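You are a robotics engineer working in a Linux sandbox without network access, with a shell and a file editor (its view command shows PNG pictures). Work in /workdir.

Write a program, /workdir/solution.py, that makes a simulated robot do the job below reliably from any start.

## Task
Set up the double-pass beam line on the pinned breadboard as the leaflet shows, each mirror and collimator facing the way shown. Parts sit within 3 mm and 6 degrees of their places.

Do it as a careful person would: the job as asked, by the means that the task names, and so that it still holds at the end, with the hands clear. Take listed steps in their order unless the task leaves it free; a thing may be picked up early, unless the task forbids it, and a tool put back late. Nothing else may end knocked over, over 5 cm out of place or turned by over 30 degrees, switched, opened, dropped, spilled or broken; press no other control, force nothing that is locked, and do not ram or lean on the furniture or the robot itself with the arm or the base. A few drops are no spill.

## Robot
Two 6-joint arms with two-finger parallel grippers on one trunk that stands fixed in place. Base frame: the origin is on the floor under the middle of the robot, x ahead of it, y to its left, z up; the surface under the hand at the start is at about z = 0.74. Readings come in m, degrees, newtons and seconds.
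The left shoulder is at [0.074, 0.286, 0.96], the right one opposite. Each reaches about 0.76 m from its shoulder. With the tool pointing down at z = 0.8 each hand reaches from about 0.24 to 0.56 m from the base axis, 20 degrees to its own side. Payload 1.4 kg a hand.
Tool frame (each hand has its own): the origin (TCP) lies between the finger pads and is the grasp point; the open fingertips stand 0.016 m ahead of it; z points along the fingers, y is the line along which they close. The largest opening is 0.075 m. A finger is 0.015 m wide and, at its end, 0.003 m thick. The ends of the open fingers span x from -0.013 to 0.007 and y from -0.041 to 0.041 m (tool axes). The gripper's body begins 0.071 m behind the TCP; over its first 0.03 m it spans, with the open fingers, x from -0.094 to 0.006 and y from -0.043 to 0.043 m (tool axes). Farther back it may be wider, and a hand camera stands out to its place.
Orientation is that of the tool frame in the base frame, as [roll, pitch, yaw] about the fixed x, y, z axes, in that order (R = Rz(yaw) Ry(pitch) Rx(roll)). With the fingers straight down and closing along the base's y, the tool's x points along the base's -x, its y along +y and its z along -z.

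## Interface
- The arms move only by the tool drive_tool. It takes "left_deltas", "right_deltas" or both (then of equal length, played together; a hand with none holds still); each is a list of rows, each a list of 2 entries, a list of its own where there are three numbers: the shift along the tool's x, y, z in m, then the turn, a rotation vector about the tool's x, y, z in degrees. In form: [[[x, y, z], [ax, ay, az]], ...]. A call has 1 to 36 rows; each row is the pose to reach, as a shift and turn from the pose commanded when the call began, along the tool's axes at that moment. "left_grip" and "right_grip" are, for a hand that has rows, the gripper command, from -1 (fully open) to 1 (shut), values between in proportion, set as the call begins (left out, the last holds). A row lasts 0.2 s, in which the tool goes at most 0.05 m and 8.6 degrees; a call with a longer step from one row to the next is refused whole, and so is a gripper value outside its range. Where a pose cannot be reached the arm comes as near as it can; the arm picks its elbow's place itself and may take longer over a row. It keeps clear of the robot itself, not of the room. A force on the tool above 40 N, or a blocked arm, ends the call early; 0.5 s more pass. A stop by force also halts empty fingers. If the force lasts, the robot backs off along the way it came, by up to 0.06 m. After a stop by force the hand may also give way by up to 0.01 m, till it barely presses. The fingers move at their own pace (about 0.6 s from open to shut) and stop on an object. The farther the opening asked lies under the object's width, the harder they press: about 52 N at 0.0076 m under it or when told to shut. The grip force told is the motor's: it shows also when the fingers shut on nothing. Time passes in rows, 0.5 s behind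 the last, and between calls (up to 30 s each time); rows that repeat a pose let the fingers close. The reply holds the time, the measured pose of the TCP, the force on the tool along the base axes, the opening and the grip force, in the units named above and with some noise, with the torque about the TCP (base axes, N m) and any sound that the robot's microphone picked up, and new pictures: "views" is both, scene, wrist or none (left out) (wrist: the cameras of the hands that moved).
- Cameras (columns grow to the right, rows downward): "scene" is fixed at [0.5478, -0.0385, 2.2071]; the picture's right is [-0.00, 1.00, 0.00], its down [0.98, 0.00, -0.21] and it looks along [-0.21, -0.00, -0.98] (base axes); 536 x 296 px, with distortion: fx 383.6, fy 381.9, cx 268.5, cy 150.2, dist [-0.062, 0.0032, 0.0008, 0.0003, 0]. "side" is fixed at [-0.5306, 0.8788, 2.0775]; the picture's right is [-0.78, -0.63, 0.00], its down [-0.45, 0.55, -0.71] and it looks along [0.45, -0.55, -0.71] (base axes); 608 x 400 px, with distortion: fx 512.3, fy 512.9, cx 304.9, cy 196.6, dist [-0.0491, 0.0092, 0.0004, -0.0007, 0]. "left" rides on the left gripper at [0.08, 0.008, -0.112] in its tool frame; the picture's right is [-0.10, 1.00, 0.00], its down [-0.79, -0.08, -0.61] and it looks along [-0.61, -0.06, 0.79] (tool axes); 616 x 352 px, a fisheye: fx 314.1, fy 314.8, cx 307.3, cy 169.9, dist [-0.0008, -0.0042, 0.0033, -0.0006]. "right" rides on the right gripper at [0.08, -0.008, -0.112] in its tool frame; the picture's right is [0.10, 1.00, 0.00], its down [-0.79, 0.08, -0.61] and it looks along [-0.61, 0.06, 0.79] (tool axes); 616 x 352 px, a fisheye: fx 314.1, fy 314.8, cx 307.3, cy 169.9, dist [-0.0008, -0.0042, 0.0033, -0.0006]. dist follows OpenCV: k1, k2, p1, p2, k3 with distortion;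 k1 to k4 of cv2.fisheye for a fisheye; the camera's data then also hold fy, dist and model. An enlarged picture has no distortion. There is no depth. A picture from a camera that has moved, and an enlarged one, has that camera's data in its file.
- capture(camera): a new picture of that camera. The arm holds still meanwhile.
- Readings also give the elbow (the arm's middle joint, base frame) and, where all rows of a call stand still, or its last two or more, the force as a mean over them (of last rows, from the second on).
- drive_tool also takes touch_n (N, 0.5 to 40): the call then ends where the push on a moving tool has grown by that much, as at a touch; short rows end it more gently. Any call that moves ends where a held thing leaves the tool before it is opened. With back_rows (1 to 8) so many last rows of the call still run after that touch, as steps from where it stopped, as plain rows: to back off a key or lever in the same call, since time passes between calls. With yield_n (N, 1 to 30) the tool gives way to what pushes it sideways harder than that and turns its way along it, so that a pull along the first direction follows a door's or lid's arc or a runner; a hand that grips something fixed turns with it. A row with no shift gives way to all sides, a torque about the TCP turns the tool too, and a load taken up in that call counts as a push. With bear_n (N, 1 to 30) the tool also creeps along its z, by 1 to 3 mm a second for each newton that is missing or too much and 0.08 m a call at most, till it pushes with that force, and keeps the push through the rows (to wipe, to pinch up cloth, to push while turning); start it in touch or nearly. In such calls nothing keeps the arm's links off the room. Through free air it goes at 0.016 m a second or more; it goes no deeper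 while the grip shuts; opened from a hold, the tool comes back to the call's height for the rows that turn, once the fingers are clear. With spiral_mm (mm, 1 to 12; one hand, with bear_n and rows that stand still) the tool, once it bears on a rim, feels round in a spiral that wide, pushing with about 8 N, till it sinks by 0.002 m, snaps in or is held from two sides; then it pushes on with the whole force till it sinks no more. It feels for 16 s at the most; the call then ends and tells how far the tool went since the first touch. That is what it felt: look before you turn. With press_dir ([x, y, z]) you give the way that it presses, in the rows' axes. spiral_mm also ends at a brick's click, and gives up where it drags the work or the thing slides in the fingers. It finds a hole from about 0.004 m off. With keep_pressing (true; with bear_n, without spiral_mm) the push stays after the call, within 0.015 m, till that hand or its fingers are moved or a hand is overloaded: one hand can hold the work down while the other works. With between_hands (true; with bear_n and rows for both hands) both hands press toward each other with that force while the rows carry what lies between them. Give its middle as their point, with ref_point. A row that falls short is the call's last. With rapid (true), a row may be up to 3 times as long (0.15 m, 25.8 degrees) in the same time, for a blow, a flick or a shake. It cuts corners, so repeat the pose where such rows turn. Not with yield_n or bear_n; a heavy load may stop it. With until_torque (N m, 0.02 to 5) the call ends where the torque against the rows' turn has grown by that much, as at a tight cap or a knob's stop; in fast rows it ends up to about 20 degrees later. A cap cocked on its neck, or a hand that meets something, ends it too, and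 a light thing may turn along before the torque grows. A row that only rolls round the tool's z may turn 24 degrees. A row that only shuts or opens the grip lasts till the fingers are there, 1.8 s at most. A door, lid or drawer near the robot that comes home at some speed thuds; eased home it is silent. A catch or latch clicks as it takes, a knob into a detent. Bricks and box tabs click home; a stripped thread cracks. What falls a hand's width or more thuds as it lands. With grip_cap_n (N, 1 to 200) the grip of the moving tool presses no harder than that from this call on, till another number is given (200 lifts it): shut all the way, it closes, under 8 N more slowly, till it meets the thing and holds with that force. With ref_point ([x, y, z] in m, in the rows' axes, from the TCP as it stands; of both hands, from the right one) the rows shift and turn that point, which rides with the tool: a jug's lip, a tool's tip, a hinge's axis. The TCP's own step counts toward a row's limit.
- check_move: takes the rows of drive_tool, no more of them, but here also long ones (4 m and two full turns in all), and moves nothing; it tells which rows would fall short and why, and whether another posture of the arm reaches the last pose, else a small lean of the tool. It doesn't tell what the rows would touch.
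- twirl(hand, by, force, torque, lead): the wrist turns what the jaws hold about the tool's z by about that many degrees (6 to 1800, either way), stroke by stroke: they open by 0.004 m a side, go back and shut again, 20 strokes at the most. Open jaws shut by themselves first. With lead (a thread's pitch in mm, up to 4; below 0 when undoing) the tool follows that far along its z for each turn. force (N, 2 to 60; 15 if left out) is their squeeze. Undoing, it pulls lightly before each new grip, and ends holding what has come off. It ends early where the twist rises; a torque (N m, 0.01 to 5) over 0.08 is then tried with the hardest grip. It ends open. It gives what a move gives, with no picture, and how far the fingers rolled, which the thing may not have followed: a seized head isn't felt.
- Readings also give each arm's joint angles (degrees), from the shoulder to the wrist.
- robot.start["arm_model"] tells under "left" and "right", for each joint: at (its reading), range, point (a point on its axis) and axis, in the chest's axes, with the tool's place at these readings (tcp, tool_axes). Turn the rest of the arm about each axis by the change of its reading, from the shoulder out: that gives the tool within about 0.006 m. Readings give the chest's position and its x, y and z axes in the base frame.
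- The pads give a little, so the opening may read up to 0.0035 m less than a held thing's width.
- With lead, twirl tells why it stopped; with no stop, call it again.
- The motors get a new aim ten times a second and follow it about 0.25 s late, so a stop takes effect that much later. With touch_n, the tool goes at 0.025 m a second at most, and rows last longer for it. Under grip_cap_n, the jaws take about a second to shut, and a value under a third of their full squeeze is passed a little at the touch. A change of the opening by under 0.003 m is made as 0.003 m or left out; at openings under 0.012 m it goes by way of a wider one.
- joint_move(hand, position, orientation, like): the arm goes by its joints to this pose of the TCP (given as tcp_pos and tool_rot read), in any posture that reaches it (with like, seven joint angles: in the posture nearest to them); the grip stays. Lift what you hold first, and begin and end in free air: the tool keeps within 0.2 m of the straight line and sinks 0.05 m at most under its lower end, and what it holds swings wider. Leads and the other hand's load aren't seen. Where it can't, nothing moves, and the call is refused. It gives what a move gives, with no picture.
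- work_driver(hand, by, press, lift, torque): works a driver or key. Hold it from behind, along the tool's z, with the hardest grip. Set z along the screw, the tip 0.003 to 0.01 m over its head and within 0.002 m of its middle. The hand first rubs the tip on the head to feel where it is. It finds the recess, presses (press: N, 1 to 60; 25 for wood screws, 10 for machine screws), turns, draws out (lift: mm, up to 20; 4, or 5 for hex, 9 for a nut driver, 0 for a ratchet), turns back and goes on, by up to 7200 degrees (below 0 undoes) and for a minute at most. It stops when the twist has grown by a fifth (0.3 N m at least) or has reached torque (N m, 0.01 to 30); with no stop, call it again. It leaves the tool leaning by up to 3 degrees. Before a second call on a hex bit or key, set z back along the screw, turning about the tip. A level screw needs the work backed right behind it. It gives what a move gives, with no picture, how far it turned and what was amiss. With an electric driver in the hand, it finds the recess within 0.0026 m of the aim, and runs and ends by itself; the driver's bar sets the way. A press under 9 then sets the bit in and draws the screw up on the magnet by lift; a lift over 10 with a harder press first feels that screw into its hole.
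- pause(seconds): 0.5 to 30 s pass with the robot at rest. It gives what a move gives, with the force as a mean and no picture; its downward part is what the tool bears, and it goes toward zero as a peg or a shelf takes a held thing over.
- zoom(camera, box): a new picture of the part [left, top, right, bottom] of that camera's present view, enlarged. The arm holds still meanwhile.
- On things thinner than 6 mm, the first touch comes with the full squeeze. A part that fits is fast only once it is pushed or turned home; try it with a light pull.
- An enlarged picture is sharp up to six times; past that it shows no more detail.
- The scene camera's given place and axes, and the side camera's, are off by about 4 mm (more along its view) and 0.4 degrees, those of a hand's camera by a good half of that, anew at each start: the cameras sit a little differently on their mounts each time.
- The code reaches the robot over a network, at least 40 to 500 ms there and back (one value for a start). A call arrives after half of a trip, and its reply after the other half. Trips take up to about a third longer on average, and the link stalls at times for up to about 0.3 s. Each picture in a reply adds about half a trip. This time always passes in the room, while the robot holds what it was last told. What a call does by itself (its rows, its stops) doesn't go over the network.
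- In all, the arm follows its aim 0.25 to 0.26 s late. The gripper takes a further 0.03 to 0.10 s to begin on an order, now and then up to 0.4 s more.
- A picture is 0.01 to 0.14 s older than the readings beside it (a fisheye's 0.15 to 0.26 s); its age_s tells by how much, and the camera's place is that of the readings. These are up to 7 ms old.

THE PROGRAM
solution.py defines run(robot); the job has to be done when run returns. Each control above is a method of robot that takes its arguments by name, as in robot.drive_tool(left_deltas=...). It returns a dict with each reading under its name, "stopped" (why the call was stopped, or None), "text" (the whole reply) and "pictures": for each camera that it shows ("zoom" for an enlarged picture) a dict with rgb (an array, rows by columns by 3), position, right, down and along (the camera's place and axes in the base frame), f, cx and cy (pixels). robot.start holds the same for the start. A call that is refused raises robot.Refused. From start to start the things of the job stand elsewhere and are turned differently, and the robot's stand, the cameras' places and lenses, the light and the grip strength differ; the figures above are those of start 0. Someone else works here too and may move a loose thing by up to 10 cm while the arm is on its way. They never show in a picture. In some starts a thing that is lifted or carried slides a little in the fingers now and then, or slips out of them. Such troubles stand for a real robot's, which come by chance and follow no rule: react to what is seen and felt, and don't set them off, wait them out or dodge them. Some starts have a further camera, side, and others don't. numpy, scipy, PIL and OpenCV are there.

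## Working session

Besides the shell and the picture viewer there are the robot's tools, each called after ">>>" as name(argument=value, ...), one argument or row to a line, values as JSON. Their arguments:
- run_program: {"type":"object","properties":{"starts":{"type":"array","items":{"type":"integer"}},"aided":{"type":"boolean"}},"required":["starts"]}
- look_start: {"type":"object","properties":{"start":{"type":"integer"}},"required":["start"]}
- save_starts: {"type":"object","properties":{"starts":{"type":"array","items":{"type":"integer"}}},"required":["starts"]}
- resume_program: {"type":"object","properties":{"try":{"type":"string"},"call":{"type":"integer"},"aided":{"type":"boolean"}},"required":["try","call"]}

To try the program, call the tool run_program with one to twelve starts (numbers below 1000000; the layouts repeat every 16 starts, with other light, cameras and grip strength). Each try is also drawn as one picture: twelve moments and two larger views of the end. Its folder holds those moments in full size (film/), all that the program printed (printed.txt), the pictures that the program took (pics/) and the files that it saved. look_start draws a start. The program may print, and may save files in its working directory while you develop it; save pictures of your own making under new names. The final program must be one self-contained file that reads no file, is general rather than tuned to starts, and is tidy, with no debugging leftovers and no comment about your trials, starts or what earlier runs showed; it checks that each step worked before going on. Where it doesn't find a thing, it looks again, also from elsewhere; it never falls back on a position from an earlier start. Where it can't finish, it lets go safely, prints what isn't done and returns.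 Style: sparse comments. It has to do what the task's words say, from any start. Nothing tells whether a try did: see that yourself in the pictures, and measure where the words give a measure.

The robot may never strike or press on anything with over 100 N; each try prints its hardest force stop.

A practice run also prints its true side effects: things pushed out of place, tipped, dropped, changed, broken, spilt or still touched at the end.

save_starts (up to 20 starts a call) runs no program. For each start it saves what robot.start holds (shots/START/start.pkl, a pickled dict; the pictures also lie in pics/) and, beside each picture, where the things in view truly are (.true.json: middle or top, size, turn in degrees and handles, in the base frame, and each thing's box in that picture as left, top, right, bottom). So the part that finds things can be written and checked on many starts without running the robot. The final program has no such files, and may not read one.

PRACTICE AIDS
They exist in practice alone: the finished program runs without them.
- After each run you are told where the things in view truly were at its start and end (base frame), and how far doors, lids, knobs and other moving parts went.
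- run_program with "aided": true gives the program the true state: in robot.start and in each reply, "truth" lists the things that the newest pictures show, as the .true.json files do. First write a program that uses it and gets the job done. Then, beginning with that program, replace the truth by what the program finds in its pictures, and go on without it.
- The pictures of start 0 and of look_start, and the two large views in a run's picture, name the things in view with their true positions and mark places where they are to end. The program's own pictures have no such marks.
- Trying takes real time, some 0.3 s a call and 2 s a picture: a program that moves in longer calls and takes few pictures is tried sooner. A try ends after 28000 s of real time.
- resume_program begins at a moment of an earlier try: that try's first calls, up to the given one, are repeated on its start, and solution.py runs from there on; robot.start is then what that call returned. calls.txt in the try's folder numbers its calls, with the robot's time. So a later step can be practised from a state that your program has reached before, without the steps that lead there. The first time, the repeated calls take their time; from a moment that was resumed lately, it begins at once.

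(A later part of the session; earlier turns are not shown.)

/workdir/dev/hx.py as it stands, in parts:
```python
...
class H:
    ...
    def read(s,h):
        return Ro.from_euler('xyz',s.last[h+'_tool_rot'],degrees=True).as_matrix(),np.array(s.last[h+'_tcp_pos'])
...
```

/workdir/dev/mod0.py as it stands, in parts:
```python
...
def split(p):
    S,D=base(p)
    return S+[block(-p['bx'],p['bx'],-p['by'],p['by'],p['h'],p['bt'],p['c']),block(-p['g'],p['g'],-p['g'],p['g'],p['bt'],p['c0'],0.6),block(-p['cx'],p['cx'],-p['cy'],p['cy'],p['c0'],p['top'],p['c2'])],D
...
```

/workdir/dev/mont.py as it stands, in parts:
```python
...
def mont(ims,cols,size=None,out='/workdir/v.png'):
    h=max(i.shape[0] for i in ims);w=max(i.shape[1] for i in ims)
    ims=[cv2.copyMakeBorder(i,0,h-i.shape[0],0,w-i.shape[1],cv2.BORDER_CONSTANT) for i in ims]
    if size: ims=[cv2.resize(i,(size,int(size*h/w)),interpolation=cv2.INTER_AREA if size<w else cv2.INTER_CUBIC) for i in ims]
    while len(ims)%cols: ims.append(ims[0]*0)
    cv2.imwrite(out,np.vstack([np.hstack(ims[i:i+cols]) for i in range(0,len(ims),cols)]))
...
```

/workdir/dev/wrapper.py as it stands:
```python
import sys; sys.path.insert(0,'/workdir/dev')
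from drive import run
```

View /workdir/v.png

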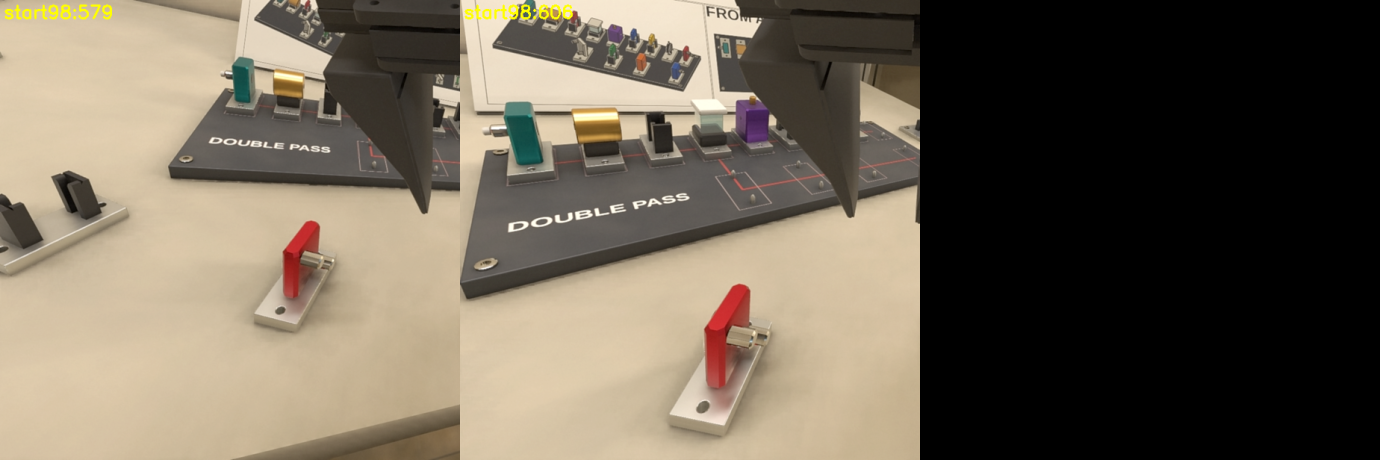

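>>> run_program(
  starts=[135,136,137,138,139,140,141,142,143,144,145,146],
)

```text
start 135: the program ran to its end; ended at 1722 s after 750 calls; force stops 0; side effects: none; picture: runs/034_start135/film.png
truly, at the start (base frame, m): input collimator middle [0.486, 0.159, 0.763], turned -172.0 degrees; isolator middle [0.266, -0.239, 0.762], turned -114.0 degrees; splitter block middle [0.401, 0.23, 0.762], turned 118.0 degrees; modulator middle [0.584, -0.324, 0.766], turned -148.0 degrees; iris mount middle [0.271, 0.034, 0.767], turned 38.0 degrees; end mirror middle [0.381, 0.144, 0.763], turned 63.0 degrees; folding mirror middle [0.246, -0.413, 0.763], turned -160.0 degrees; shutter block middle [0.229, 0.166, 0.763], turned -13.0 degrees; output collimator middle [0.316, -0.152, 0.763], turned -30.0 degrees; slotted holder middle [0.286, -0.037, 0.757], turned 82.0 degrees; slotted holder middle [0.325, 0.258, 0.757], turned 49.0 degrees; slotted holder middle [0.556, 0.224, 0.757], turned -137.0 degrees; slotted holder middle [0.289, -0.315, 0.757], turned 42.0 degrees; half-wave plate middle [0.489, -0.424, 0.77], turned -90.0 degrees; framed lens middle [0.489, -0.376, 0.77], turned -90.0 degrees; quarter-wave plate middle [0.417, -0.376, 0.77], turned -90.0 degrees
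truly, at the end (base frame, m): input collimator middle [0.501, 0.062, 0.775], turned -91.0 degrees; isolator middle [0.501, 0.016, 0.774], turned -90.0 degrees; splitter block middle [0.501, -0.068, 0.774], turned 89.0 degrees; modulator middle [0.501, -0.11, 0.778], turned -90.0 degrees; iris mount middle [0.501, -0.236, 0.779], turned -90.0 degrees; end mirror middle [0.501, -0.28, 0.775], turned -90.0 degrees; folding mirror middle [0.415, -0.064, 0.775], turned -90.0 degrees; shutter block middle [0.415, -0.194, 0.775], turned 90.0 degrees; output collimator middle [0.415, -0.282, 0.775], turned 90.0 degrees; slotted holder middle [0.501, -0.152, 0.769], turned 90.0 degrees; slotted holder middle [0.501, -0.026, 0.769], turned 90.0 degrees; slotted holder middle [0.415, -0.131, 0.769], turned 90.0 degrees; slotted holder middle [0.501, -0.194, 0.769], turned 90.0 degrees; half-wave plate middle [0.501, -0.026, 0.784], turned -90.0 degrees; framed lens middle [0.501, -0.151, 0.784], turned -90.0 degrees; quarter-wave plate middle [0.501, -0.194, 0.784], turned -90.0 degrees
the right arm was stopped: stopped in row 9 (right hand): the held thing left the tool; the commanded pose is now the measured one

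start 136: the program ran to its end; ended at 2177 s after 809 calls; force stops 0; side effects: none; picture: runs/034_start136/film.png
truly, at the start (base frame, m): input collimator middle [0.518, 0.397, 0.763], turned 83.0 degrees; isolator middle [0.439, 0.04, 0.762], turned -175.0 degrees; splitter block middle [0.326, 0.149, 0.762], turned -39.0 degrees; modulator middle [0.431, 0.19, 0.766], turned 63.0 degrees; iris mount middle [0.36, -0.086, 0.767], turned 162.0 degrees; end mirror middle [0.376, 0.33, 0.763], turned 90.0 degrees; folding mirror middle [0.657, -0.193, 0.763], turned -145.0 degrees; shutter block middle [0.357, 0.059, 0.763], turned 71.0 degrees; output collimator middle [0.678, -0.096, 0.763], turned -23.0 degrees; slotted holder middle [0.618, 0.31, 0.757], turned -84.0 degrees; slotted holder middle [0.504, 0.318, 0.757], turned -168.0 degrees; slotted holder middle [0.648, 0.38, 0.757], turned 46.0 degrees; slotted holder middle [0.444, 0.269, 0.757], turned 89.0 degrees; half-wave plate middle [0.589, -0.274, 0.77], turned -90.0 degrees; framed lens middle [0.589, -0.226, 0.77], turned -90.0 degrees; quarter-wave plate middle [0.517, -0.226, 0.77], turned -90.0 degrees
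truly, at the end (base frame, m): input collimator middle [0.601, 0.212, 0.775], turned -90.0 degrees; isolator middle [0.601, 0.166, 0.774], turned -90.0 degrees; splitter block middle [0.601, 0.082, 0.774], turned -90.0 degrees; modulator middle [0.601, 0.04, 0.778], turned 89.0 degrees; iris mount middle [0.601, -0.086, 0.779], turned 90.0 degrees; end mirror middle [0.601, -0.13, 0.775], turned -90.0 degrees; folding mirror middle [0.515, 0.086, 0.775], turned -90.0 degrees; shutter block middle [0.515, -0.044, 0.775], turned 90.0 degrees; output collimator middle [0.515, -0.132, 0.775], turned 90.0 degrees; slotted holder middle [0.601, 0.124, 0.769], turned -90.0 degrees; slotted holder middle [0.601, -0.002, 0.769], turned -90.0 degrees; slotted holder middle [0.515, 0.019, 0.769], turned -90.0 degrees; slotted holder middle [0.601, -0.044, 0.769], turned 90.0 degrees; half-wave plate middle [0.602, 0.124, 0.784], turned -90.0 degrees; framed lens middle [0.601, -0.002, 0.784], turned -90.0 degrees; quarter-wave plate middle [0.601, -0.044, 0.784], turned -90.0 degrees

start 137: the program ran to its end; ended at 1809 s after 804 calls; force stops 0; side effects: none; picture: runs/034_start137/film.png
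truly, at the start (base frame, m): input collimator middle [0.765, 0.21, 0.763], turned 162.0 degrees; isolator middle [0.377, 0.077, 0.762], turned 84.0 degrees; splitter block middle [0.341, 0.196, 0.762], turned 39.0 degrees; modulator middle [0.681, -0.37, 0.766], turned 16.0 degrees; iris mount middle [0.38, -0.14, 0.767], turned -64.0 degrees; end mirror middle [0.499, 0.183, 0.763], turned 169.0 degrees; folding mirror middle [0.407, -0.373, 0.763], turned -156.0 degrees; shutter block middle [0.424, -0.08, 0.763], turned 69.0 degrees; output collimator middle [0.373, -0.296, 0.763], turned 62.0 degrees; slotted holder middle [0.456, 0.278, 0.757], turned 37.0 degrees; slotted holder middle [0.362, 0.282, 0.757], turned -123.0 degrees; slotted holder middle [0.586, 0.286, 0.757], turned -23.0 degrees; slotted holder middle [0.383, -0.225, 0.757], turned 140.0 degrees; half-wave plate middle [0.589, -0.374, 0.77], turned -90.0 degrees; framed lens middle [0.589, -0.326, 0.77], turned -90.0 degrees; quarter-wave plate middle [0.517, -0.326, 0.77], turned -90.0 degrees
truly, at the end (base frame, m): input collimator middle [0.601, 0.112, 0.775], turned -90.0 degrees; isolator middle [0.601, 0.066, 0.774], turned 90.0 degrees; splitter block middle [0.601, -0.018, 0.774], turned 90.0 degrees; modulator middle [0.601, -0.06, 0.778], turned 90.0 degrees; iris mount middle [0.601, -0.186, 0.779], turned -90.0 degrees; end mirror middle [0.601, -0.23, 0.775], turned -90.0 degrees; folding mirror middle [0.515, -0.014, 0.775], turned -90.0 degrees; shutter block middle [0.515, -0.144, 0.775], turned 90.0 degrees; output collimator middle [0.515, -0.232, 0.775], turned 90.0 degrees; slotted holder middle [0.601, 0.024, 0.769], turned 90.0 degrees; slotted holder middle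 [0.515, -0.081, 0.769], turned -90.0 degrees; slotted holder middle [0.601, -0.102, 0.769], turned -90.0 degrees; slotted holder middle [0.601, -0.144, 0.769], turned 90.0 degrees; half-wave plate middle [0.601, 0.024, 0.784], turned -90.0 degrees; framed lens middle [0.601, -0.102, 0.784], turned -90.0 degrees; quarter-wave plate middle [0.601, -0.144, 0.784], turned -90.0 degrees
the end mirror is not where it was seen
the end mirror is not where it was seen

start 138: the program ran to its end; ended at 1631 s after 714 calls; force stops 0; side effects: none; picture: runs/034_start138/film.png
truly, at the start (base frame, m): input collimator middle [0.245, 0.052, 0.763], turned -92.0 degrees; isolator middle [0.215, -0.268, 0.762], turned 12.0 degrees; splitter block middle [0.293, 0.319, 0.762], turned 129.0 degrees; modulator middle [0.28, -0.033, 0.766], turned -164.0 degrees; iris mount middle [0.199, 0.184, 0.767], turned -101.0 degrees; end mirror middle [0.541, 0.28, 0.763], turned 121.0 degrees; folding mirror middle [0.529, -0.24, 0.763], turned 62.0 degrees; shutter block middle [0.216, 0.374, 0.763], turned 126.0 degrees; output collimator middle [0.263, -0.151, 0.763], turned -134.0 degrees; slotted holder middle [0.265, 0.248, 0.757], turned 70.0 degrees; slotted holder middle [0.376, 0.301, 0.757], turned -62.0 degrees; slotted holder middle [0.466, 0.367, 0.757], turned -134.0 degrees; slotted holder middle [0.536, -0.028, 0.757], turned -55.0 degrees; half-wave plate middle [0.439, -0.274, 0.77], turned -90.0 degrees; framed lens middle [0.439, -0.226, 0.77], turned -90.0 degrees; quarter-wave plate middle [0.367, -0.226, 0.77], turned -90.0 degrees
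truly, at the end (base frame, m): input collimator middle [0.451, 0.212, 0.775], turned -90.0 degrees; isolator middle [0.451, 0.166, 0.774], turned 89.0 degrees; splitter block middle [0.451, 0.082, 0.774], turned 90.0 degrees; modulator middle [0.451, 0.04, 0.778], turned -90.0 degrees; iris mount middle [0.451, -0.086, 0.779], turned 90.0 degrees; end mirror middle [0.451, -0.13, 0.775], turned -90.0 degrees; folding mirror middle [0.365, 0.086, 0.775], turned -90.0 degrees; shutter block middle [0.365, -0.044, 0.775], turned 90.0 degrees; output collimator middle [0.365, -0.132, 0.775], turned 90.0 degrees; slotted holder middle [0.365, 0.019, 0.769], turned 90.0 degrees; slotted holder middle [0.451, 0.124, 0.769], turned -90.0 degrees; slotted holder middle [0.451, -0.002, 0.769], turned -90.0 degrees; slotted holder middle [0.451, -0.044, 0.769], turned -90.0 degrees; half-wave plate middle [0.451, 0.124, 0.784], turned -90.0 degrees; framed lens middle [0.451, -0.003, 0.784], turned -90.0 degrees; quarter-wave plate middle [0.451, -0.044, 0.784], turned -90.0 degrees
the holder is not where it was seen

start 139: the program ran to its end; ended at 2024 s after 885 calls; force stops 0; side effects: none; picture: runs/034_start139/film.png
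truly, at the start (base frame, m): input collimator middle [0.502, 0.361, 0.763], turned -19.0 degrees; isolator middle [0.626, 0.193, 0.762], turned 40.0 degrees; splitter block middle [0.358, 0.287, 0.762], turned 154.0 degrees; modulator middle [0.336, -0.102, 0.766], turned 59.0 degrees; iris mount middle [0.308, 0.179, 0.767], turned 3.0 degrees; end mirror middle [0.414, 0.384, 0.763], turned 22.0 degrees; folding mirror middle [0.308, -0.027, 0.763], turned -59.0 degrees; shutter block middle [0.336, 0.364, 0.763], turned -124.0 degrees; output collimator middle [0.367, 0.081, 0.763], turned 75.0 degrees; slotted holder middle [0.338, 0.445, 0.757], turned 164.0 degrees; slotted holder middle [0.382, 0.147, 0.757], turned -62.0 degrees; slotted holder middle [0.536, 0.421, 0.757], turned -89.0 degrees; slotted holder middle [0.368, 0.212, 0.757], turned 94.0 degrees; half-wave plate middle [0.539, -0.224, 0.77], turned -90.0 degrees; framed lens middle [0.539, -0.176, 0.77], turned -90.0 degrees; quarter-wave plate middle [0.467, -0.176, 0.77], turned -90.0 degrees
truly, at the end (base frame, m): input collimator middle [0.551, 0.262, 0.775], turned -90.0 degrees; isolator middle [0.551, 0.216, 0.774], turned 90.0 degrees; splitter block middle [0.551, 0.132, 0.774], turned 90.0 degrees; modulator middle [0.551, 0.09, 0.778], turned 90.0 degrees; iris mount middle [0.551, -0.036, 0.779], turned -90.0 degrees; end mirror middle [0.551, -0.08, 0.775], turned -90.0 degrees; folding mirror middle [0.465, 0.136, 0.775], turned -90.0 degrees; shutter block middle [0.465, 0.006, 0.775], turned -90.0 degrees; output collimator middle [0.465, -0.082, 0.775], turned 91.0 degrees; slotted holder middle [0.465, 0.069, 0.769], turned 90.0 degrees; slotted holder middle [0.551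, 0.006, 0.769], turned -90.0 degrees; slotted holder middle [0.551, 0.174, 0.769], turned -90.0 degrees; slotted holder middle [0.551, 0.048, 0.769], turned 90.0 degrees; half-wave plate middle [0.551, 0.174, 0.784], turned 90.0 degrees; framed lens middle [0.552, 0.048, 0.784], turned -90.0 degrees; quarter-wave plate middle [0.551, 0.006, 0.784], turned -90.0 degrees
the red frame did not go home

start 140: the program ran to its end; ended at 1468 s after 632 calls; force stops 0; side effects: none; picture: runs/034_start140/film.png
truly, at the start (base frame, m): input collimator middle [0.598, 0.168, 0.763], turned -19.0 degrees; isolator middle [0.295, 0.003, 0.762], turned 146.0 degrees; splitter block middle [0.447, 0.282, 0.762], turned -89.0 degrees; modulator middle [0.289, -0.209, 0.766], turned 11.0 degrees; iris mount middle [0.227, 0.143, 0.767], turned 154.0 degrees; end mirror middle [0.324, 0.104, 0.763], turned -94.0 degrees; folding mirror middle [0.245, -0.282, 0.763], turned 105.0 degrees; shutter block middle [0.353, 0.325, 0.763], turned 78.0 degrees; output collimator middle [0.561, -0.315, 0.763], turned 119.0 degrees; slotted holder middle [0.388, 0.187, 0.757], turned -175.0 degrees; slotted holder middle [0.274, 0.262, 0.757], turned -55.0 degrees; slotted holder middle [0.458, 0.2, 0.757], turned -26.0 degrees; slotted holder middle [0.326, -0.297, 0.757], turned -11.0 degrees; half-wave plate middle [0.489, -0.374, 0.77], turned -90.0 degrees; framed lens middle [0.489, -0.326, 0.77], turned -90.0 degrees; quarter-wave plate middle [0.417, -0.326, 0.77], turned -90.0 degrees
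truly, at the end (base frame, m): input collimator middle [0.501, 0.112, 0.775], turned -90.0 degrees; isolator middle [0.501, 0.066, 0.774], turned -90.0 degrees; splitter block middle [0.501, -0.018, 0.774], turned -90.0 degrees; modulator middle [0.501, -0.06, 0.778], turned -90.0 degrees; iris mount middle [0.501, -0.186, 0.779], turned -90.0 degrees; end mirror middle [0.501, -0.23, 0.775], turned -90.0 degrees; folding mirror middle [0.415, -0.014, 0.775], turned -90.0 degrees; shutter block middle [0.415, -0.144, 0.775], turned -90.0 degrees; output collimator middle [0.415, -0.232, 0.775], turned 90.0 degrees; slotted holder middle [0.501, -0.144, 0.769], turned 90.0 degrees; slotted holder middle [0.415, -0.081, 0.769], turned -90.0 degrees; slotted holder middle [0.501, 0.024, 0.769], turned -90.0 degrees; slotted holder middle [0.501, -0.102, 0.769], turned 90.0 degrees; half-wave plate middle [0.501, 0.024, 0.784], turned -90.0 degrees; framed lens middle [0.501, -0.102, 0.784], turned -90.0 degrees; quarter-wave plate middle [0.501, -0.144, 0.784], turned -90.0 degrees

start 141: the program ran to its end; ended at 1781 s after 805 calls; force stops 0; side effects: none; picture: runs/034_start141/film.png
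truly, at the start (base frame, m): input collimator middle [0.613, 0.007, 0.763], turned -38.0 degrees; isolator middle [0.641, -0.249, 0.762], turned 158.0 degrees; splitter block middle [0.297, 0.023, 0.762], turned 169.0 degrees; modulator middle [0.34, -0.125, 0.766], turned 64.0 degrees; iris mount middle [0.633, -0.105, 0.767], turned 50.0 degrees; end mirror middle [0.457, 0.188, 0.763], turned -69.0 degrees; folding mirror middle [0.336, -0.423, 0.763], turned 92.0 degrees; shutter block middle [0.349, -0.19, 0.763], turned -131.0 degrees; output collimator middle [0.332, -0.267, 0.763], turned 60.0 degrees; slotted holder middle [0.302, 0.133, 0.757], turned 6.0 degrees; slotted holder middle [0.364, 0.235, 0.757], turned 42.0 degrees; slotted holder middle [0.617, 0.129, 0.757], turned -141.0 degrees; slotted holder middle [0.373, -0.021, 0.757], turned -78.0 degrees; half-wave plate middle [0.539, -0.424, 0.77], turned -90.0 degrees; framed lens middle [0.539, -0.376, 0.77], turned -90.0 degrees; quarter-wave plate middle [0.467, -0.376, 0.77], turned -90.0 degrees
truly, at the end (base frame, m): input collimator middle [0.551, 0.062, 0.775], turned -90.0 degrees; isolator middle [0.551, 0.016, 0.774], turned -90.0 degrees; splitter block middle [0.551, -0.068, 0.774], turned 90.0 degrees; modulator middle [0.551, -0.11, 0.778], turned 90.0 degrees; iris mount middle [0.551, -0.236, 0.779], turned 90.0 degrees; end mirror middle [0.551, -0.28, 0.775], turned -90.0 degrees; folding mirror middle [0.465, -0.064, 0.775], turned -90.0 degrees; shutter block middle [0.465, -0.194, 0.775], turned -90.0 degrees; output collimator middle [0.465, -0.282, 0.775], turned 90.0 degrees; slotted holder middle [0.551, -0.152, 0.769], turned -90.0 degrees; slotted holder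 middle [0.465, -0.131, 0.769], turned 90.0 degrees; slotted holder middle [0.551, -0.026, 0.769], turned -90.0 degrees; slotted holder middle [0.551, -0.194, 0.769], turned -90.0 degrees; half-wave plate middle [0.551, -0.027, 0.784], turned -90.0 degrees; framed lens middle [0.551, -0.152, 0.784], turned -90.0 degrees; quarter-wave plate middle [0.55, -0.194, 0.784], turned -90.0 degrees
the isolator did not go home
the holder is not where it was seen

start 142: the program ran to its end; ended at 1690 s after 789 calls; force stops 0; side effects: none; picture: runs/034_start142/film.png
truly, at the start (base frame, m): input collimator middle [0.248, 0.106, 0.763], turned 36.0 degrees; isolator middle [0.31, -0.316, 0.762], turned 35.0 degrees; splitter block middle [0.309, 0.021, 0.762], turned -132.0 degrees; modulator middle [0.587, -0.208, 0.766], turned -167.0 degrees; iris mount middle [0.576, -0.027, 0.767], turned 123.0 degrees; end mirror middle [0.405, 0.157, 0.763], turned 140.0 degrees; folding mirror middle [0.244, -0.229, 0.763], turned 157.0 degrees; shutter block middle [0.318, -0.146, 0.763], turned -57.0 degrees; output collimator middle [0.623, -0.351, 0.763], turned 2.0 degrees; slotted holder middle [0.222, -0.021, 0.757], turned 171.0 degrees; slotted holder middle [0.325, 0.21, 0.757], turned -97.0 degrees; slotted holder middle [0.54, 0.214, 0.757], turned -77.0 degrees; slotted holder middle [0.246, -0.102, 0.757], turned -13.0 degrees; half-wave plate middle [0.489, -0.424, 0.77], turned -90.0 degrees; framed lens middle [0.489, -0.376, 0.77], turned -90.0 degrees; quarter-wave plate middle [0.417, -0.376, 0.77], turned -90.0 degrees
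truly, at the end (base frame, m): input collimator middle [0.501, 0.062, 0.775], turned -90.0 degrees; isolator middle [0.501, 0.016, 0.774], turned 90.0 degrees; splitter block middle [0.501, -0.068, 0.774], turned 90.0 degrees; modulator middle [0.501, -0.11, 0.778], turned -90.0 degrees; iris mount middle [0.501, -0.236, 0.779], turned 90.0 degrees; end mirror middle [0.501, -0.28, 0.775], turned -90.0 degrees; folding mirror middle [0.415, -0.064, 0.775], turned -90.0 degrees; shutter block middle [0.415, -0.194, 0.775], turned -90.0 degrees; output collimator middle [0.415, -0.282, 0.775], turned 90.0 degrees; slotted holder middle [0.501, -0.152, 0.769], turned 90.0 degrees; slotted holder middle [0.415, -0.131, 0.769], turned -90.0 degrees; slotted holder middle [0.501, -0.026, 0.769], turned -90.0 degrees; slotted holder middle [0.501, -0.194, 0.769], turned -90.0 degrees; half-wave plate middle [0.501, -0.026, 0.784], turned -90.0 degrees; framed lens middle [0.501, -0.152, 0.784], turned -90.0 degrees; quarter-wave plate middle [0.501, -0.194, 0.784], turned -90.0 degrees
the right arm was stopped: stopped in row 7 (right hand): the held thing left the tool; the commanded pose is now the measured one
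the splitter was not gripped squarely

start 143: the program ran to its end; ended at 1560 s after 705 calls; force stops 0; side effects: none; picture: runs/034_start143/film.png
truly, at the start (base frame, m): input collimator middle [0.714, 0.213, 0.763], turned -58.0 degrees; isolator middle [0.358, 0.085, 0.762], turned 72.0 degrees; splitter block middle [0.325, -0.156, 0.762], turned -7.0 degrees; modulator middle [0.621, -0.172, 0.766], turned 31.0 degrees; iris mount middle [0.377, 0.153, 0.767], turned 34.0 degrees; end mirror middle [0.302, 0.218, 0.763], turned -11.0 degrees; folding mirror middle [0.323, -0.274, 0.763], turned -146.0 degrees; shutter block middle [0.299, -0.017, 0.763], turned -113.0 degrees; output collimator middle [0.318, -0.083, 0.763], turned 170.0 degrees; slotted holder middle [0.304, 0.331, 0.757], turned -117.0 degrees; slotted holder middle [0.527, 0.258, 0.757], turned -64.0 degrees; slotted holder middle [0.467, 0.338, 0.757], turned 104.0 degrees; slotted holder middle [0.295, 0.142, 0.757], turned 170.0 degrees; half-wave plate middle [0.539, -0.324, 0.77], turned -90.0 degrees; framed lens middle [0.539, -0.276, 0.77], turned -90.0 degrees; quarter-wave plate middle [0.467, -0.276, 0.77], turned -90.0 degrees
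truly, at the end (base frame, m): input collimator middle [0.551, 0.162, 0.775], turned -90.0 degrees; isolator middle [0.551, 0.116, 0.774], turned 90.0 degrees; splitter block middle [0.551, 0.032, 0.774], turned 90.0 degrees; modulator middle [0.551, -0.01, 0.778], turned 90.0 degrees; iris mount middle [0.551, -0.136, 0.779], turned -90.0 degrees; end mirror middle [0.551, -0.18, 0.775], turned -90.0 degrees; folding mirror middle [0.465, 0.036, 0.775], turned -90.0 degrees; shutter block middle [0.465, -0.094, 0.775], turned -90.0 degrees; output collimator middle [0.465, -0.182, 0.775], turned 90.0 degrees; slotted holder middle [0.465, -0.031, 0.769], turned 90.0 degrees; slotted holder middle [0.551, 0.074, 0.769], turned -90.0 degrees; slotted holder middle [0.551, -0.052, 0.769], turned 90.0 degrees; slotted holder middle [0.551, -0.094, 0.769], turned 90.0 degrees; half-wave plate middle [0.55, 0.074, 0.784], turned -90.0 degrees; framed lens middle [0.552, -0.052, 0.784], turned -90.0 degrees; quarter-wave plate middle [0.551, -0.094, 0.784], turned -90.0 degrees

start 144: the program ran to its end; ended at 1622 s after 682 calls; force stops 0; side effects: none; picture: runs/034_start144/film.png
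truly, at the start (base frame, m): input collimator middle [0.378, 0.308, 0.763], turned 151.0 degrees; isolator middle [0.306, 0.056, 0.762], turned -73.0 degrees; splitter block middle [0.293, 0.169, 0.762], turned 0.0 degrees; modulator middle [0.245, -0.396, 0.766], turned -67.0 degrees; iris mount middle [0.57, 0.077, 0.767], turned -5.0 degrees; end mirror middle [0.472, 0.277, 0.763], turned -162.0 degrees; folding mirror middle [0.329, -0.214, 0.763], turned 61.0 degrees; shutter block middle [0.235, -0.036, 0.763], turned -138.0 degrees; output collimator middle [0.319, -0.357, 0.763], turned 174.0 degrees; slotted holder middle [0.385, 0.176, 0.757], turned -15.0 degrees; slotted holder middle [0.467, 0.196, 0.757], turned -153.0 degrees; slotted holder middle [0.246, 0.275, 0.757], turned -73.0 degrees; slotted holder middle [0.277, -0.095, 0.757], turned 80.0 degrees; half-wave plate middle [0.489, -0.374, 0.77], turned -90.0 degrees; framed lens middle [0.489, -0.326, 0.77], turned -90.0 degrees; quarter-wave plate middle [0.417, -0.326, 0.77], turned -90.0 degrees
truly, at the end (base frame, m): input collimator middle [0.501, 0.112, 0.775], turned -90.0 degrees; isolator middle [0.501, 0.066, 0.774], turned -90.0 degrees; splitter block middle [0.501, -0.018, 0.774], turned -90.0 degrees; modulator middle [0.501, -0.06, 0.778], turned -90.0 degrees; iris mount middle [0.501, -0.186, 0.779], turned -90.0 degrees; end mirror middle [0.501, -0.23, 0.775], turned -90.0 degrees; folding mirror middle [0.415, -0.014, 0.775], turned -90.0 degrees; shutter block middle [0.415, -0.144, 0.775], turned -90.0 degrees; output collimator middle [0.415, -0.232, 0.775], turned 90.0 degrees; slotted holder middle [0.501, 0.024, 0.769], turned -90.0 degrees; slotted holder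 middle [0.415, -0.081, 0.769], turned -90.0 degrees; slotted holder middle [0.501, -0.144, 0.769], turned -90.0 degrees; slotted holder middle [0.501, -0.102, 0.769], turned 90.0 degrees; half-wave plate middle [0.501, 0.024, 0.784], turned -90.0 degrees; framed lens middle [0.501, -0.103, 0.784], turned -90.0 degrees; quarter-wave plate middle [0.5, -0.144, 0.784], turned -90.0 degrees
the shutter is not where it was seen

start 145: the program ran to its end; ended at 1989 s after 856 calls; force stops 0; side effects: none; picture: runs/034_start145/film.png
truly, at the start (base frame, m): input collimator middle [0.622, -0.056, 0.763], turned 20.0 degrees; isolator middle [0.279, -0.2, 0.762], turned -14.0 degrees; splitter block middle [0.373, 0.127, 0.762], turned 130.0 degrees; modulator middle [0.352, -0.053, 0.766], turned -179.0 degrees; iris mount middle [0.374, 0.223, 0.767], turned -165.0 degrees; end mirror middle [0.306, 0.242, 0.763], turned 8.0 degrees; folding mirror middle [0.356, -0.241, 0.763], turned 139.0 degrees; shutter block middle [0.439, 0.302, 0.763], turned -132.0 degrees; output collimator middle [0.273, -0.125, 0.763], turned -130.0 degrees; slotted holder middle [0.608, 0.256, 0.757], turned -152.0 degrees; slotted holder middle [0.372, 0.416, 0.757], turned 58.0 degrees; slotted holder middle [0.532, 0.307, 0.757], turned 48.0 degrees; slotted holder middle [0.36, 0.046, 0.757], turned 27.0 degrees; half-wave plate middle [0.539, -0.274, 0.77], turned -90.0 degrees; framed lens middle [0.539, -0.226, 0.77], turned -90.0 degrees; quarter-wave plate middle [0.467, -0.226, 0.77], turned -90.0 degrees
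truly, at the end (base frame, m): input collimator middle [0.551, 0.212, 0.775], turned -90.0 degrees; isolator middle [0.551, 0.166, 0.774], turned 90.0 degrees; splitter block middle [0.551, 0.082, 0.774], turned 90.0 degrees; modulator middle [0.551, 0.04, 0.778], turned -90.0 degrees; iris mount middle [0.551, -0.086, 0.779], turned -90.0 degrees; end mirror middle [0.551, -0.13, 0.775], turned -90.0 degrees; folding mirror middle [0.465, 0.086, 0.775], turned -90.0 degrees; shutter block middle [0.465, -0.044, 0.775], turned -90.0 degrees; output collimator middle [0.465, -0.132, 0.775], turned 90.0 degrees; slotted holder middle [0.465, 0.019, 0.769], turned -90.0 degrees; slotted holder middle [0.551, -0.002, 0.769], turned 90.0 degrees; slotted holder middle [0.551, 0.125, 0.769], turned 90.0 degrees; slotted holder middle [0.551, -0.044, 0.769], turned -90.0 degrees; half-wave plate middle [0.55, 0.124, 0.784], turned -90.0 degrees; framed lens middle [0.551, -0.002, 0.784], turned -89.0 degrees; quarter-wave plate middle [0.552, -0.044, 0.784], turned -90.0 degrees
the left arm was stopped: stopped in row 11 (left hand): the held thing left the tool; the commanded pose is now the measured one
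the left arm was stopped: stopped in row 11 (left hand): the held thing left the tool; the commanded pose is now the measured one

start 146: the program ran to its end; ended at 1614 s after 687 calls; force stops 0; side effects: none; picture: runs/034_start146/film.png
truly, at the start (base frame, m): input collimator middle [0.701, 0.263, 0.763], turned -1.0 degrees; isolator middle [0.389, -0.033, 0.762], turned -32.0 degrees; splitter block middle [0.335, 0.171, 0.762], turned -156.0 degrees; modulator middle [0.396, -0.355, 0.766], turned 106.0 degrees; iris mount middle [0.356, 0.036, 0.767], turned -77.0 degrees; end mirror middle [0.436, 0.296, 0.763], turned 135.0 degrees; folding mirror middle [0.32, -0.217, 0.763], turned -137.0 degrees; shutter block middle [0.36, -0.136, 0.763], turned -42.0 degrees; output collimator middle [0.419, -0.243, 0.763], turned -153.0 degrees; slotted holder middle [0.446, 0.065, 0.757], turned -56.0 degrees; slotted holder middle [0.419, 0.217, 0.757], turned 58.0 degrees; slotted holder middle [0.4, 0.143, 0.757], turned 11.0 degrees; slotted holder middle [0.534, 0.336, 0.757], turned -2.0 degrees; half-wave plate middle [0.589, -0.324, 0.77], turned -90.0 degrees; framed lens middle [0.589, -0.276, 0.77], turned -90.0 degrees; quarter-wave plate middle [0.517, -0.276, 0.77], turned -90.0 degrees
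truly, at the end (base frame, m): input collimator middle [0.601, 0.162, 0.775], turned -90.0 degrees; isolator middle [0.601, 0.116, 0.774], turned 90.0 degrees; splitter block middle [0.601, 0.032, 0.774], turned -91.0 degrees; modulator middle [0.601, -0.01, 0.778], turned 90.0 degrees; iris mount middle [0.601, -0.136, 0.779], turned -90.0 degrees; end mirror middle [0.601, -0.18, 0.775], turned -90.0 degrees; folding mirror middle [0.515, 0.036, 0.775], turned -90.0 degrees; shutter block middle [0.515, -0.094, 0.775], turned -90.0 degrees; output collimator middle [0.515, -0.182, 0.775], turned 90.0 degrees; slotted holder middle [0.601, -0.094, 0.769], turned -90.0 degrees; slotted holder middle [0.601, 0.074, 0.769], turned 90.0 degrees; slotted holder middle [0.601, -0.052, 0.769], turned -90.0 degrees; slotted holder middle [0.515, -0.031, 0.769], turned -90.0 degrees; half-wave plate middle [0.601, 0.074, 0.784], turned -90.0 degrees; framed lens middle [0.601, -0.052, 0.784], turned -90.0 degrees; quarter-wave plate middle [0.601, -0.094, 0.784], turned -90.0 degrees
the holder is not where it was seen
```

```bash
cd /workdir; cat dev/green.py; ls runs/034_start137/film; python3 -c "
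from PIL import Image
import glob
for f in sorted(glob.glob('runs/034_start137/film/*'))[-3:]+['runs/034_start137/film.png']: print(f,Image.open(f).size)"; cat runs/034_start137/pics/$(ls runs/034_start137/pics | grep json | tail -1)
```

```text
"""montage of the last close picture of each run that shows the green frame best"""
import sys,glob,cv2,numpy as np
tiles=[]
for d in sorted(glob.glob(f'/workdir/runs/{sys.argv[1]}_start*')):
    fs=sorted(glob.glob(d+'/pics/*_zoom.png'),key=lambda f:int(f.split('/')[-1].split('_')[0]))[-6:]
    best=None
    for f in fs:
        im=cv2.imread(f);h=cv2.cvtColor(im,cv2.COLOR_BGR2HSV)
        m=((h[...,0]>55)&(h[...,0]<80)&(h[...,1]>110)&(h[...,2]>40)).astype(np.uint8)
        n,l,st,c=cv2.connectedComponentsWithStats(cv2.morphologyEx(m,cv2.MORPH_OPEN,np.ones((3,3))))
        if n>1:
            k=1+st[1:,4].argmax()
            if best is None or st[k,4]>best[0]: best=(st[k,4],im,c[k])
    _,im,c=best;r=im.shape[0]//5
    t=cv2.resize(cv2.getRectSubPix(im,(2*r,2*r),(float(c[0]),float(c[1]))),(300,300));cv2.putText(t,d.split('start')[1],(5,22),0,.7,(0,255,255),2);tiles.append(t)
while len(tiles)%4: tiles.append(tiles[0]*0)
cv2.imwrite('/workdir/v.png',np.vstack([np.hstack(tiles[i:i+4]) for i in range(0,len(tiles),4)]))
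00_0s.png
01_54s.png
02_127s.png
03_204s.png
04_282s.png
05_436s.png
06_609s.png
07_944s.png
08_1110s.png
09_1298s.png
10_1598s.png
11_1809s.png
runs/034_start137/film/09_1298s.png (640, 400)
runs/034_start137/film/10_1598s.png (640, 400)
runs/034_start137/film/11_1809s.png (640, 400)
runs/034_start137/film.png (1280, 1000)
{"position": [0.3718, -0.154, 0.9554], "right": [-0.0761, 0.9962, -0.042], "down": [0.603, 0.0795, 0.7938], "along": [0.7942, 0.0352, -0.6067], "f": 573.5, "cx": 300.9, "cy": 381.9, "age_s": 0.176}
```

```bash
cd /workdir; python3 - <<'E'
s=open('dev/green.py').read()
s=s.replace("if best is None or st[k,4]>best[0]: best=(st[k,4],im,c[k])","x,y,w,hh,a=st[k];gap=min(x,y,im.shape[1]-x-w,im.shape[0]-y-hh);a=min(a,1500)*(0.1+min(gap,40)/40)+60*fs.index(f)*(a>400)\n            if best is None or a>best[0]: best=(a,im,c[k])")
s=s.replace("r=im.shape[0]//5","r=im.shape[0]//6")
open('dev/green.py','w').write(s)
E
python3 dev/green.py 034
```

```text
(no output)
```

View /workdir/v.png

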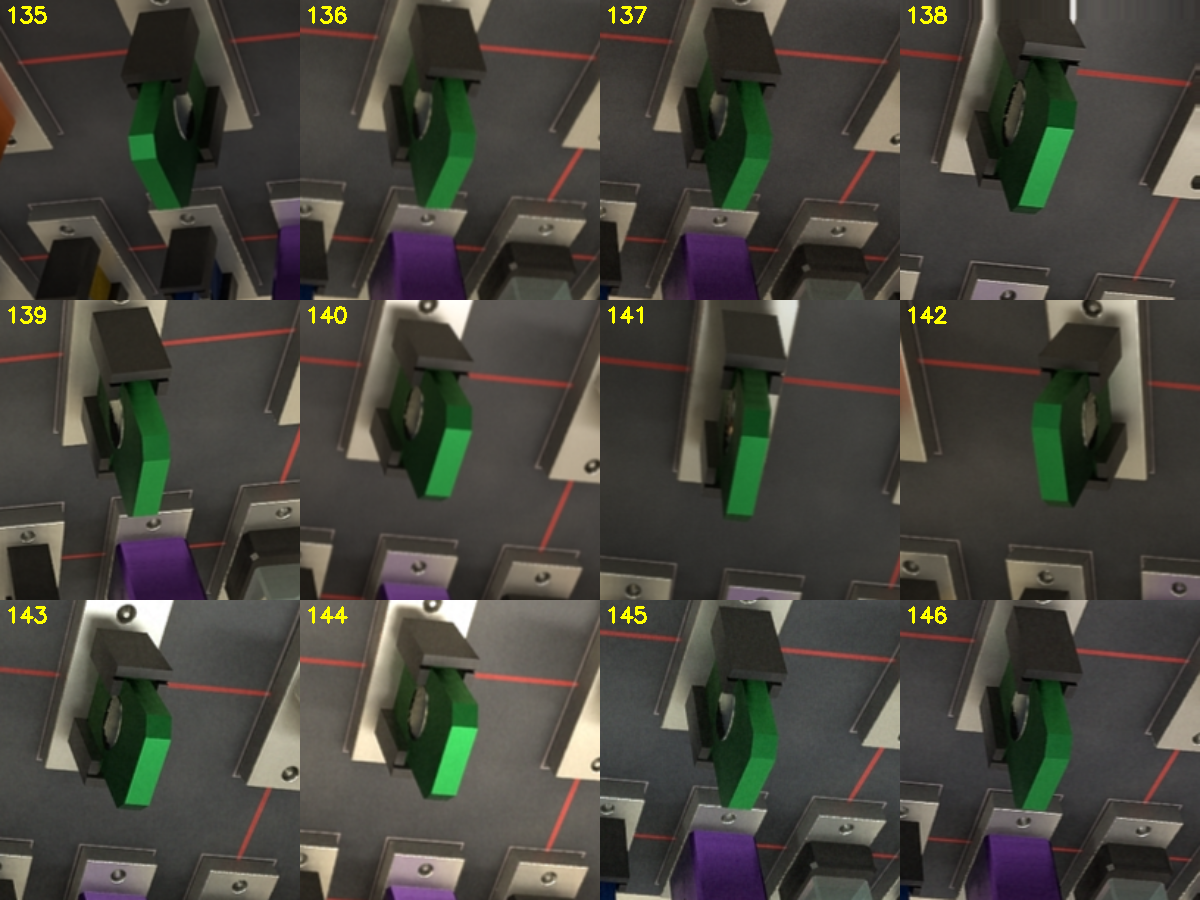

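View /workdir/runs/034_start137/film.png

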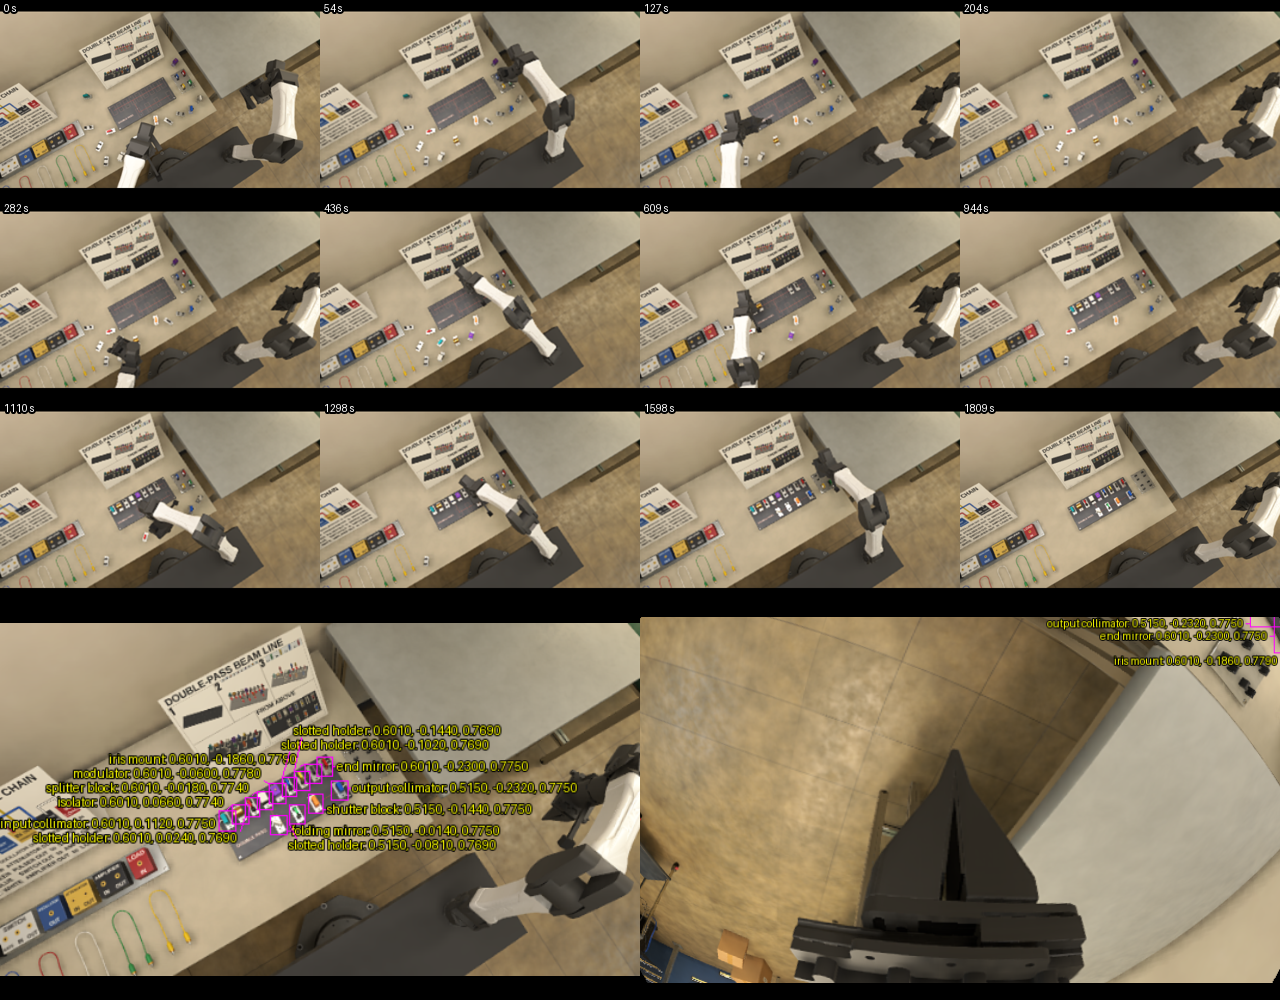

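```bash
cd /workdir; cp dev/wrapper.py solution.py; cmp dev/sol.py dev/solution_run034.py && echo same
```

```text
same
```

>>> run_program(
  starts=[137],
)

```text
start 137: the program ran to its end; ended at 1637 s after 694 calls; force stops 0; side effects: none; picture: runs/035_start137/film.png
truly, at the start (base frame, m): input collimator middle [0.765, 0.21, 0.763], turned 162.0 degrees; isolator middle [0.377, 0.077, 0.762], turned 84.0 degrees; splitter block middle [0.341, 0.196, 0.762], turned 39.0 degrees; modulator middle [0.681, -0.37, 0.766], turned 16.0 degrees; iris mount middle [0.38, -0.14, 0.767], turned -64.0 degrees; end mirror middle [0.499, 0.183, 0.763], turned 169.0 degrees; folding mirror middle [0.407, -0.373, 0.763], turned -156.0 degrees; shutter block middle [0.424, -0.08, 0.763], turned 69.0 degrees; output collimator middle [0.373, -0.296, 0.763], turned 62.0 degrees; slotted holder middle [0.456, 0.278, 0.757], turned 37.0 degrees; slotted holder middle [0.362, 0.282, 0.757], turned -123.0 degrees; slotted holder middle [0.586, 0.286, 0.757], turned -23.0 degrees; slotted holder middle [0.383, -0.225, 0.757], turned 140.0 degrees; half-wave plate middle [0.589, -0.374, 0.77], turned -90.0 degrees; framed lens middle [0.589, -0.326, 0.77], turned -90.0 degrees; quarter-wave plate middle [0.517, -0.326, 0.77], turned -90.0 degrees
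truly, at the end (base frame, m): input collimator middle [0.601, 0.112, 0.775], turned -90.0 degrees; isolator middle [0.601, 0.066, 0.774], turned 89.0 degrees; splitter block middle [0.601, -0.018, 0.774], turned 90.0 degrees; modulator middle [0.601, -0.06, 0.778], turned 90.0 degrees; iris mount middle [0.601, -0.186, 0.779], turned -90.0 degrees; end mirror middle [0.601, -0.23, 0.775], turned -90.0 degrees; folding mirror middle [0.515, -0.014, 0.775], turned -90.0 degrees; shutter block middle [0.515, -0.144, 0.775], turned 90.0 degrees; output collimator middle [0.515, -0.232, 0.775], turned 90.0 degrees; slotted holder middle [0.601, 0.024, 0.769], turned 90.0 degrees; slotted holder middle [0.515, -0.081, 0.769], turned -90.0 degrees; slotted holder middle [0.601, -0.102, 0.769], turned -90.0 degrees; slotted holder middle [0.601, -0.144, 0.769], turned 90.0 degrees; half-wave plate middle [0.601, 0.024, 0.784], turned -90.0 degrees; framed lens middle [0.601, -0.103, 0.784], turned -90.0 degrees; quarter-wave plate middle [0.601, -0.144, 0.784], turned -90.0 degrees
```

```bash
cd /workdir; cp dev/solution_run034.py solution.py; grep -n -A4 "end mirr>" runs/035_start137/log.txt | cut -c1-200; grep survey runs/035_start137/log.txt | grep -o "('end mi[^)]*)"; python3 - <<'E'
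import glob,json,cv2,numpy as np,sys
sys.path.insert(0,'dev');from mont import mont
P=np.array([.499,.183,.77]);ims=[]
for f in sorted(glob.glob('runs/034_start137/pics/*_zoom.json')):
    c=json.load(open(f));d=P-np.array(c['position']);z=d@c['along'];u=np.array([c['cx']+c['f']*(d@c['right'])/z,c['cy']+c['f']*(d@c['down'])/z])
    n=int(f.split('/')[-1][:3])
    if n<330 or z>0.4 or z<0: continue
    im=cv2.imread(f[:-4]+'png');h,w=im.shape[:2]
    if abs(u[0]-w/2)<w*.3 and 0<u[1]<h:
        im=np.ascontiguousarray(im[::-1,::-1]);cv2.putText(im,str(n),(5,40),0,1.3,(0,255,255),3);ims.append(im)
print(len(ims));mont(ims[:15],5,360)
E
```

```text
260:== CARRY ('end mirr>None l c3.6 tilt10/10 w28 room66/35', 'rest', 0, 0, [-59.0, 243.0])
261-[419 730s]  sight end mirror 0.74 [-1.39 -0.19 -1.23  0.4   0.33  0.02] z -13.3
262-[421 732s]  reach mm [ 1.4  -0.36 -1.01] give 0.004
263-[422 733s]  sight end mirror 0.72 [ 0.24  0.48 -0.07 -0.05 -0.06 -0.15] z -13.3
264-[422 733s]  home_in True 0 nudges [-0.15  0.33 -0.15]
--
272:== CARRY ('end mirr>8 r c2.3 tilt25/25 w10 room39/38', 'rest', 0, 0, [-184.0, 81.0])
273-[440 769s]  sight end mirror 0.56 [-0.25  1.16 -0.16  0.05  0.03 -0.43] z -12.2
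274-[442 773s]  reach mm [0.12 0.66 0.12] give 0.023
275-[443 774s]  sight end mirror 0.65 [ 2.29  1.79 -0.68  1.18 -0.41 -0.  ] z -12.8
276-[444 775s]  home_in True 1 nudges [-0.01  0.27  0.22]
('end mi', -57, 243, 169, 0.62)
8
```

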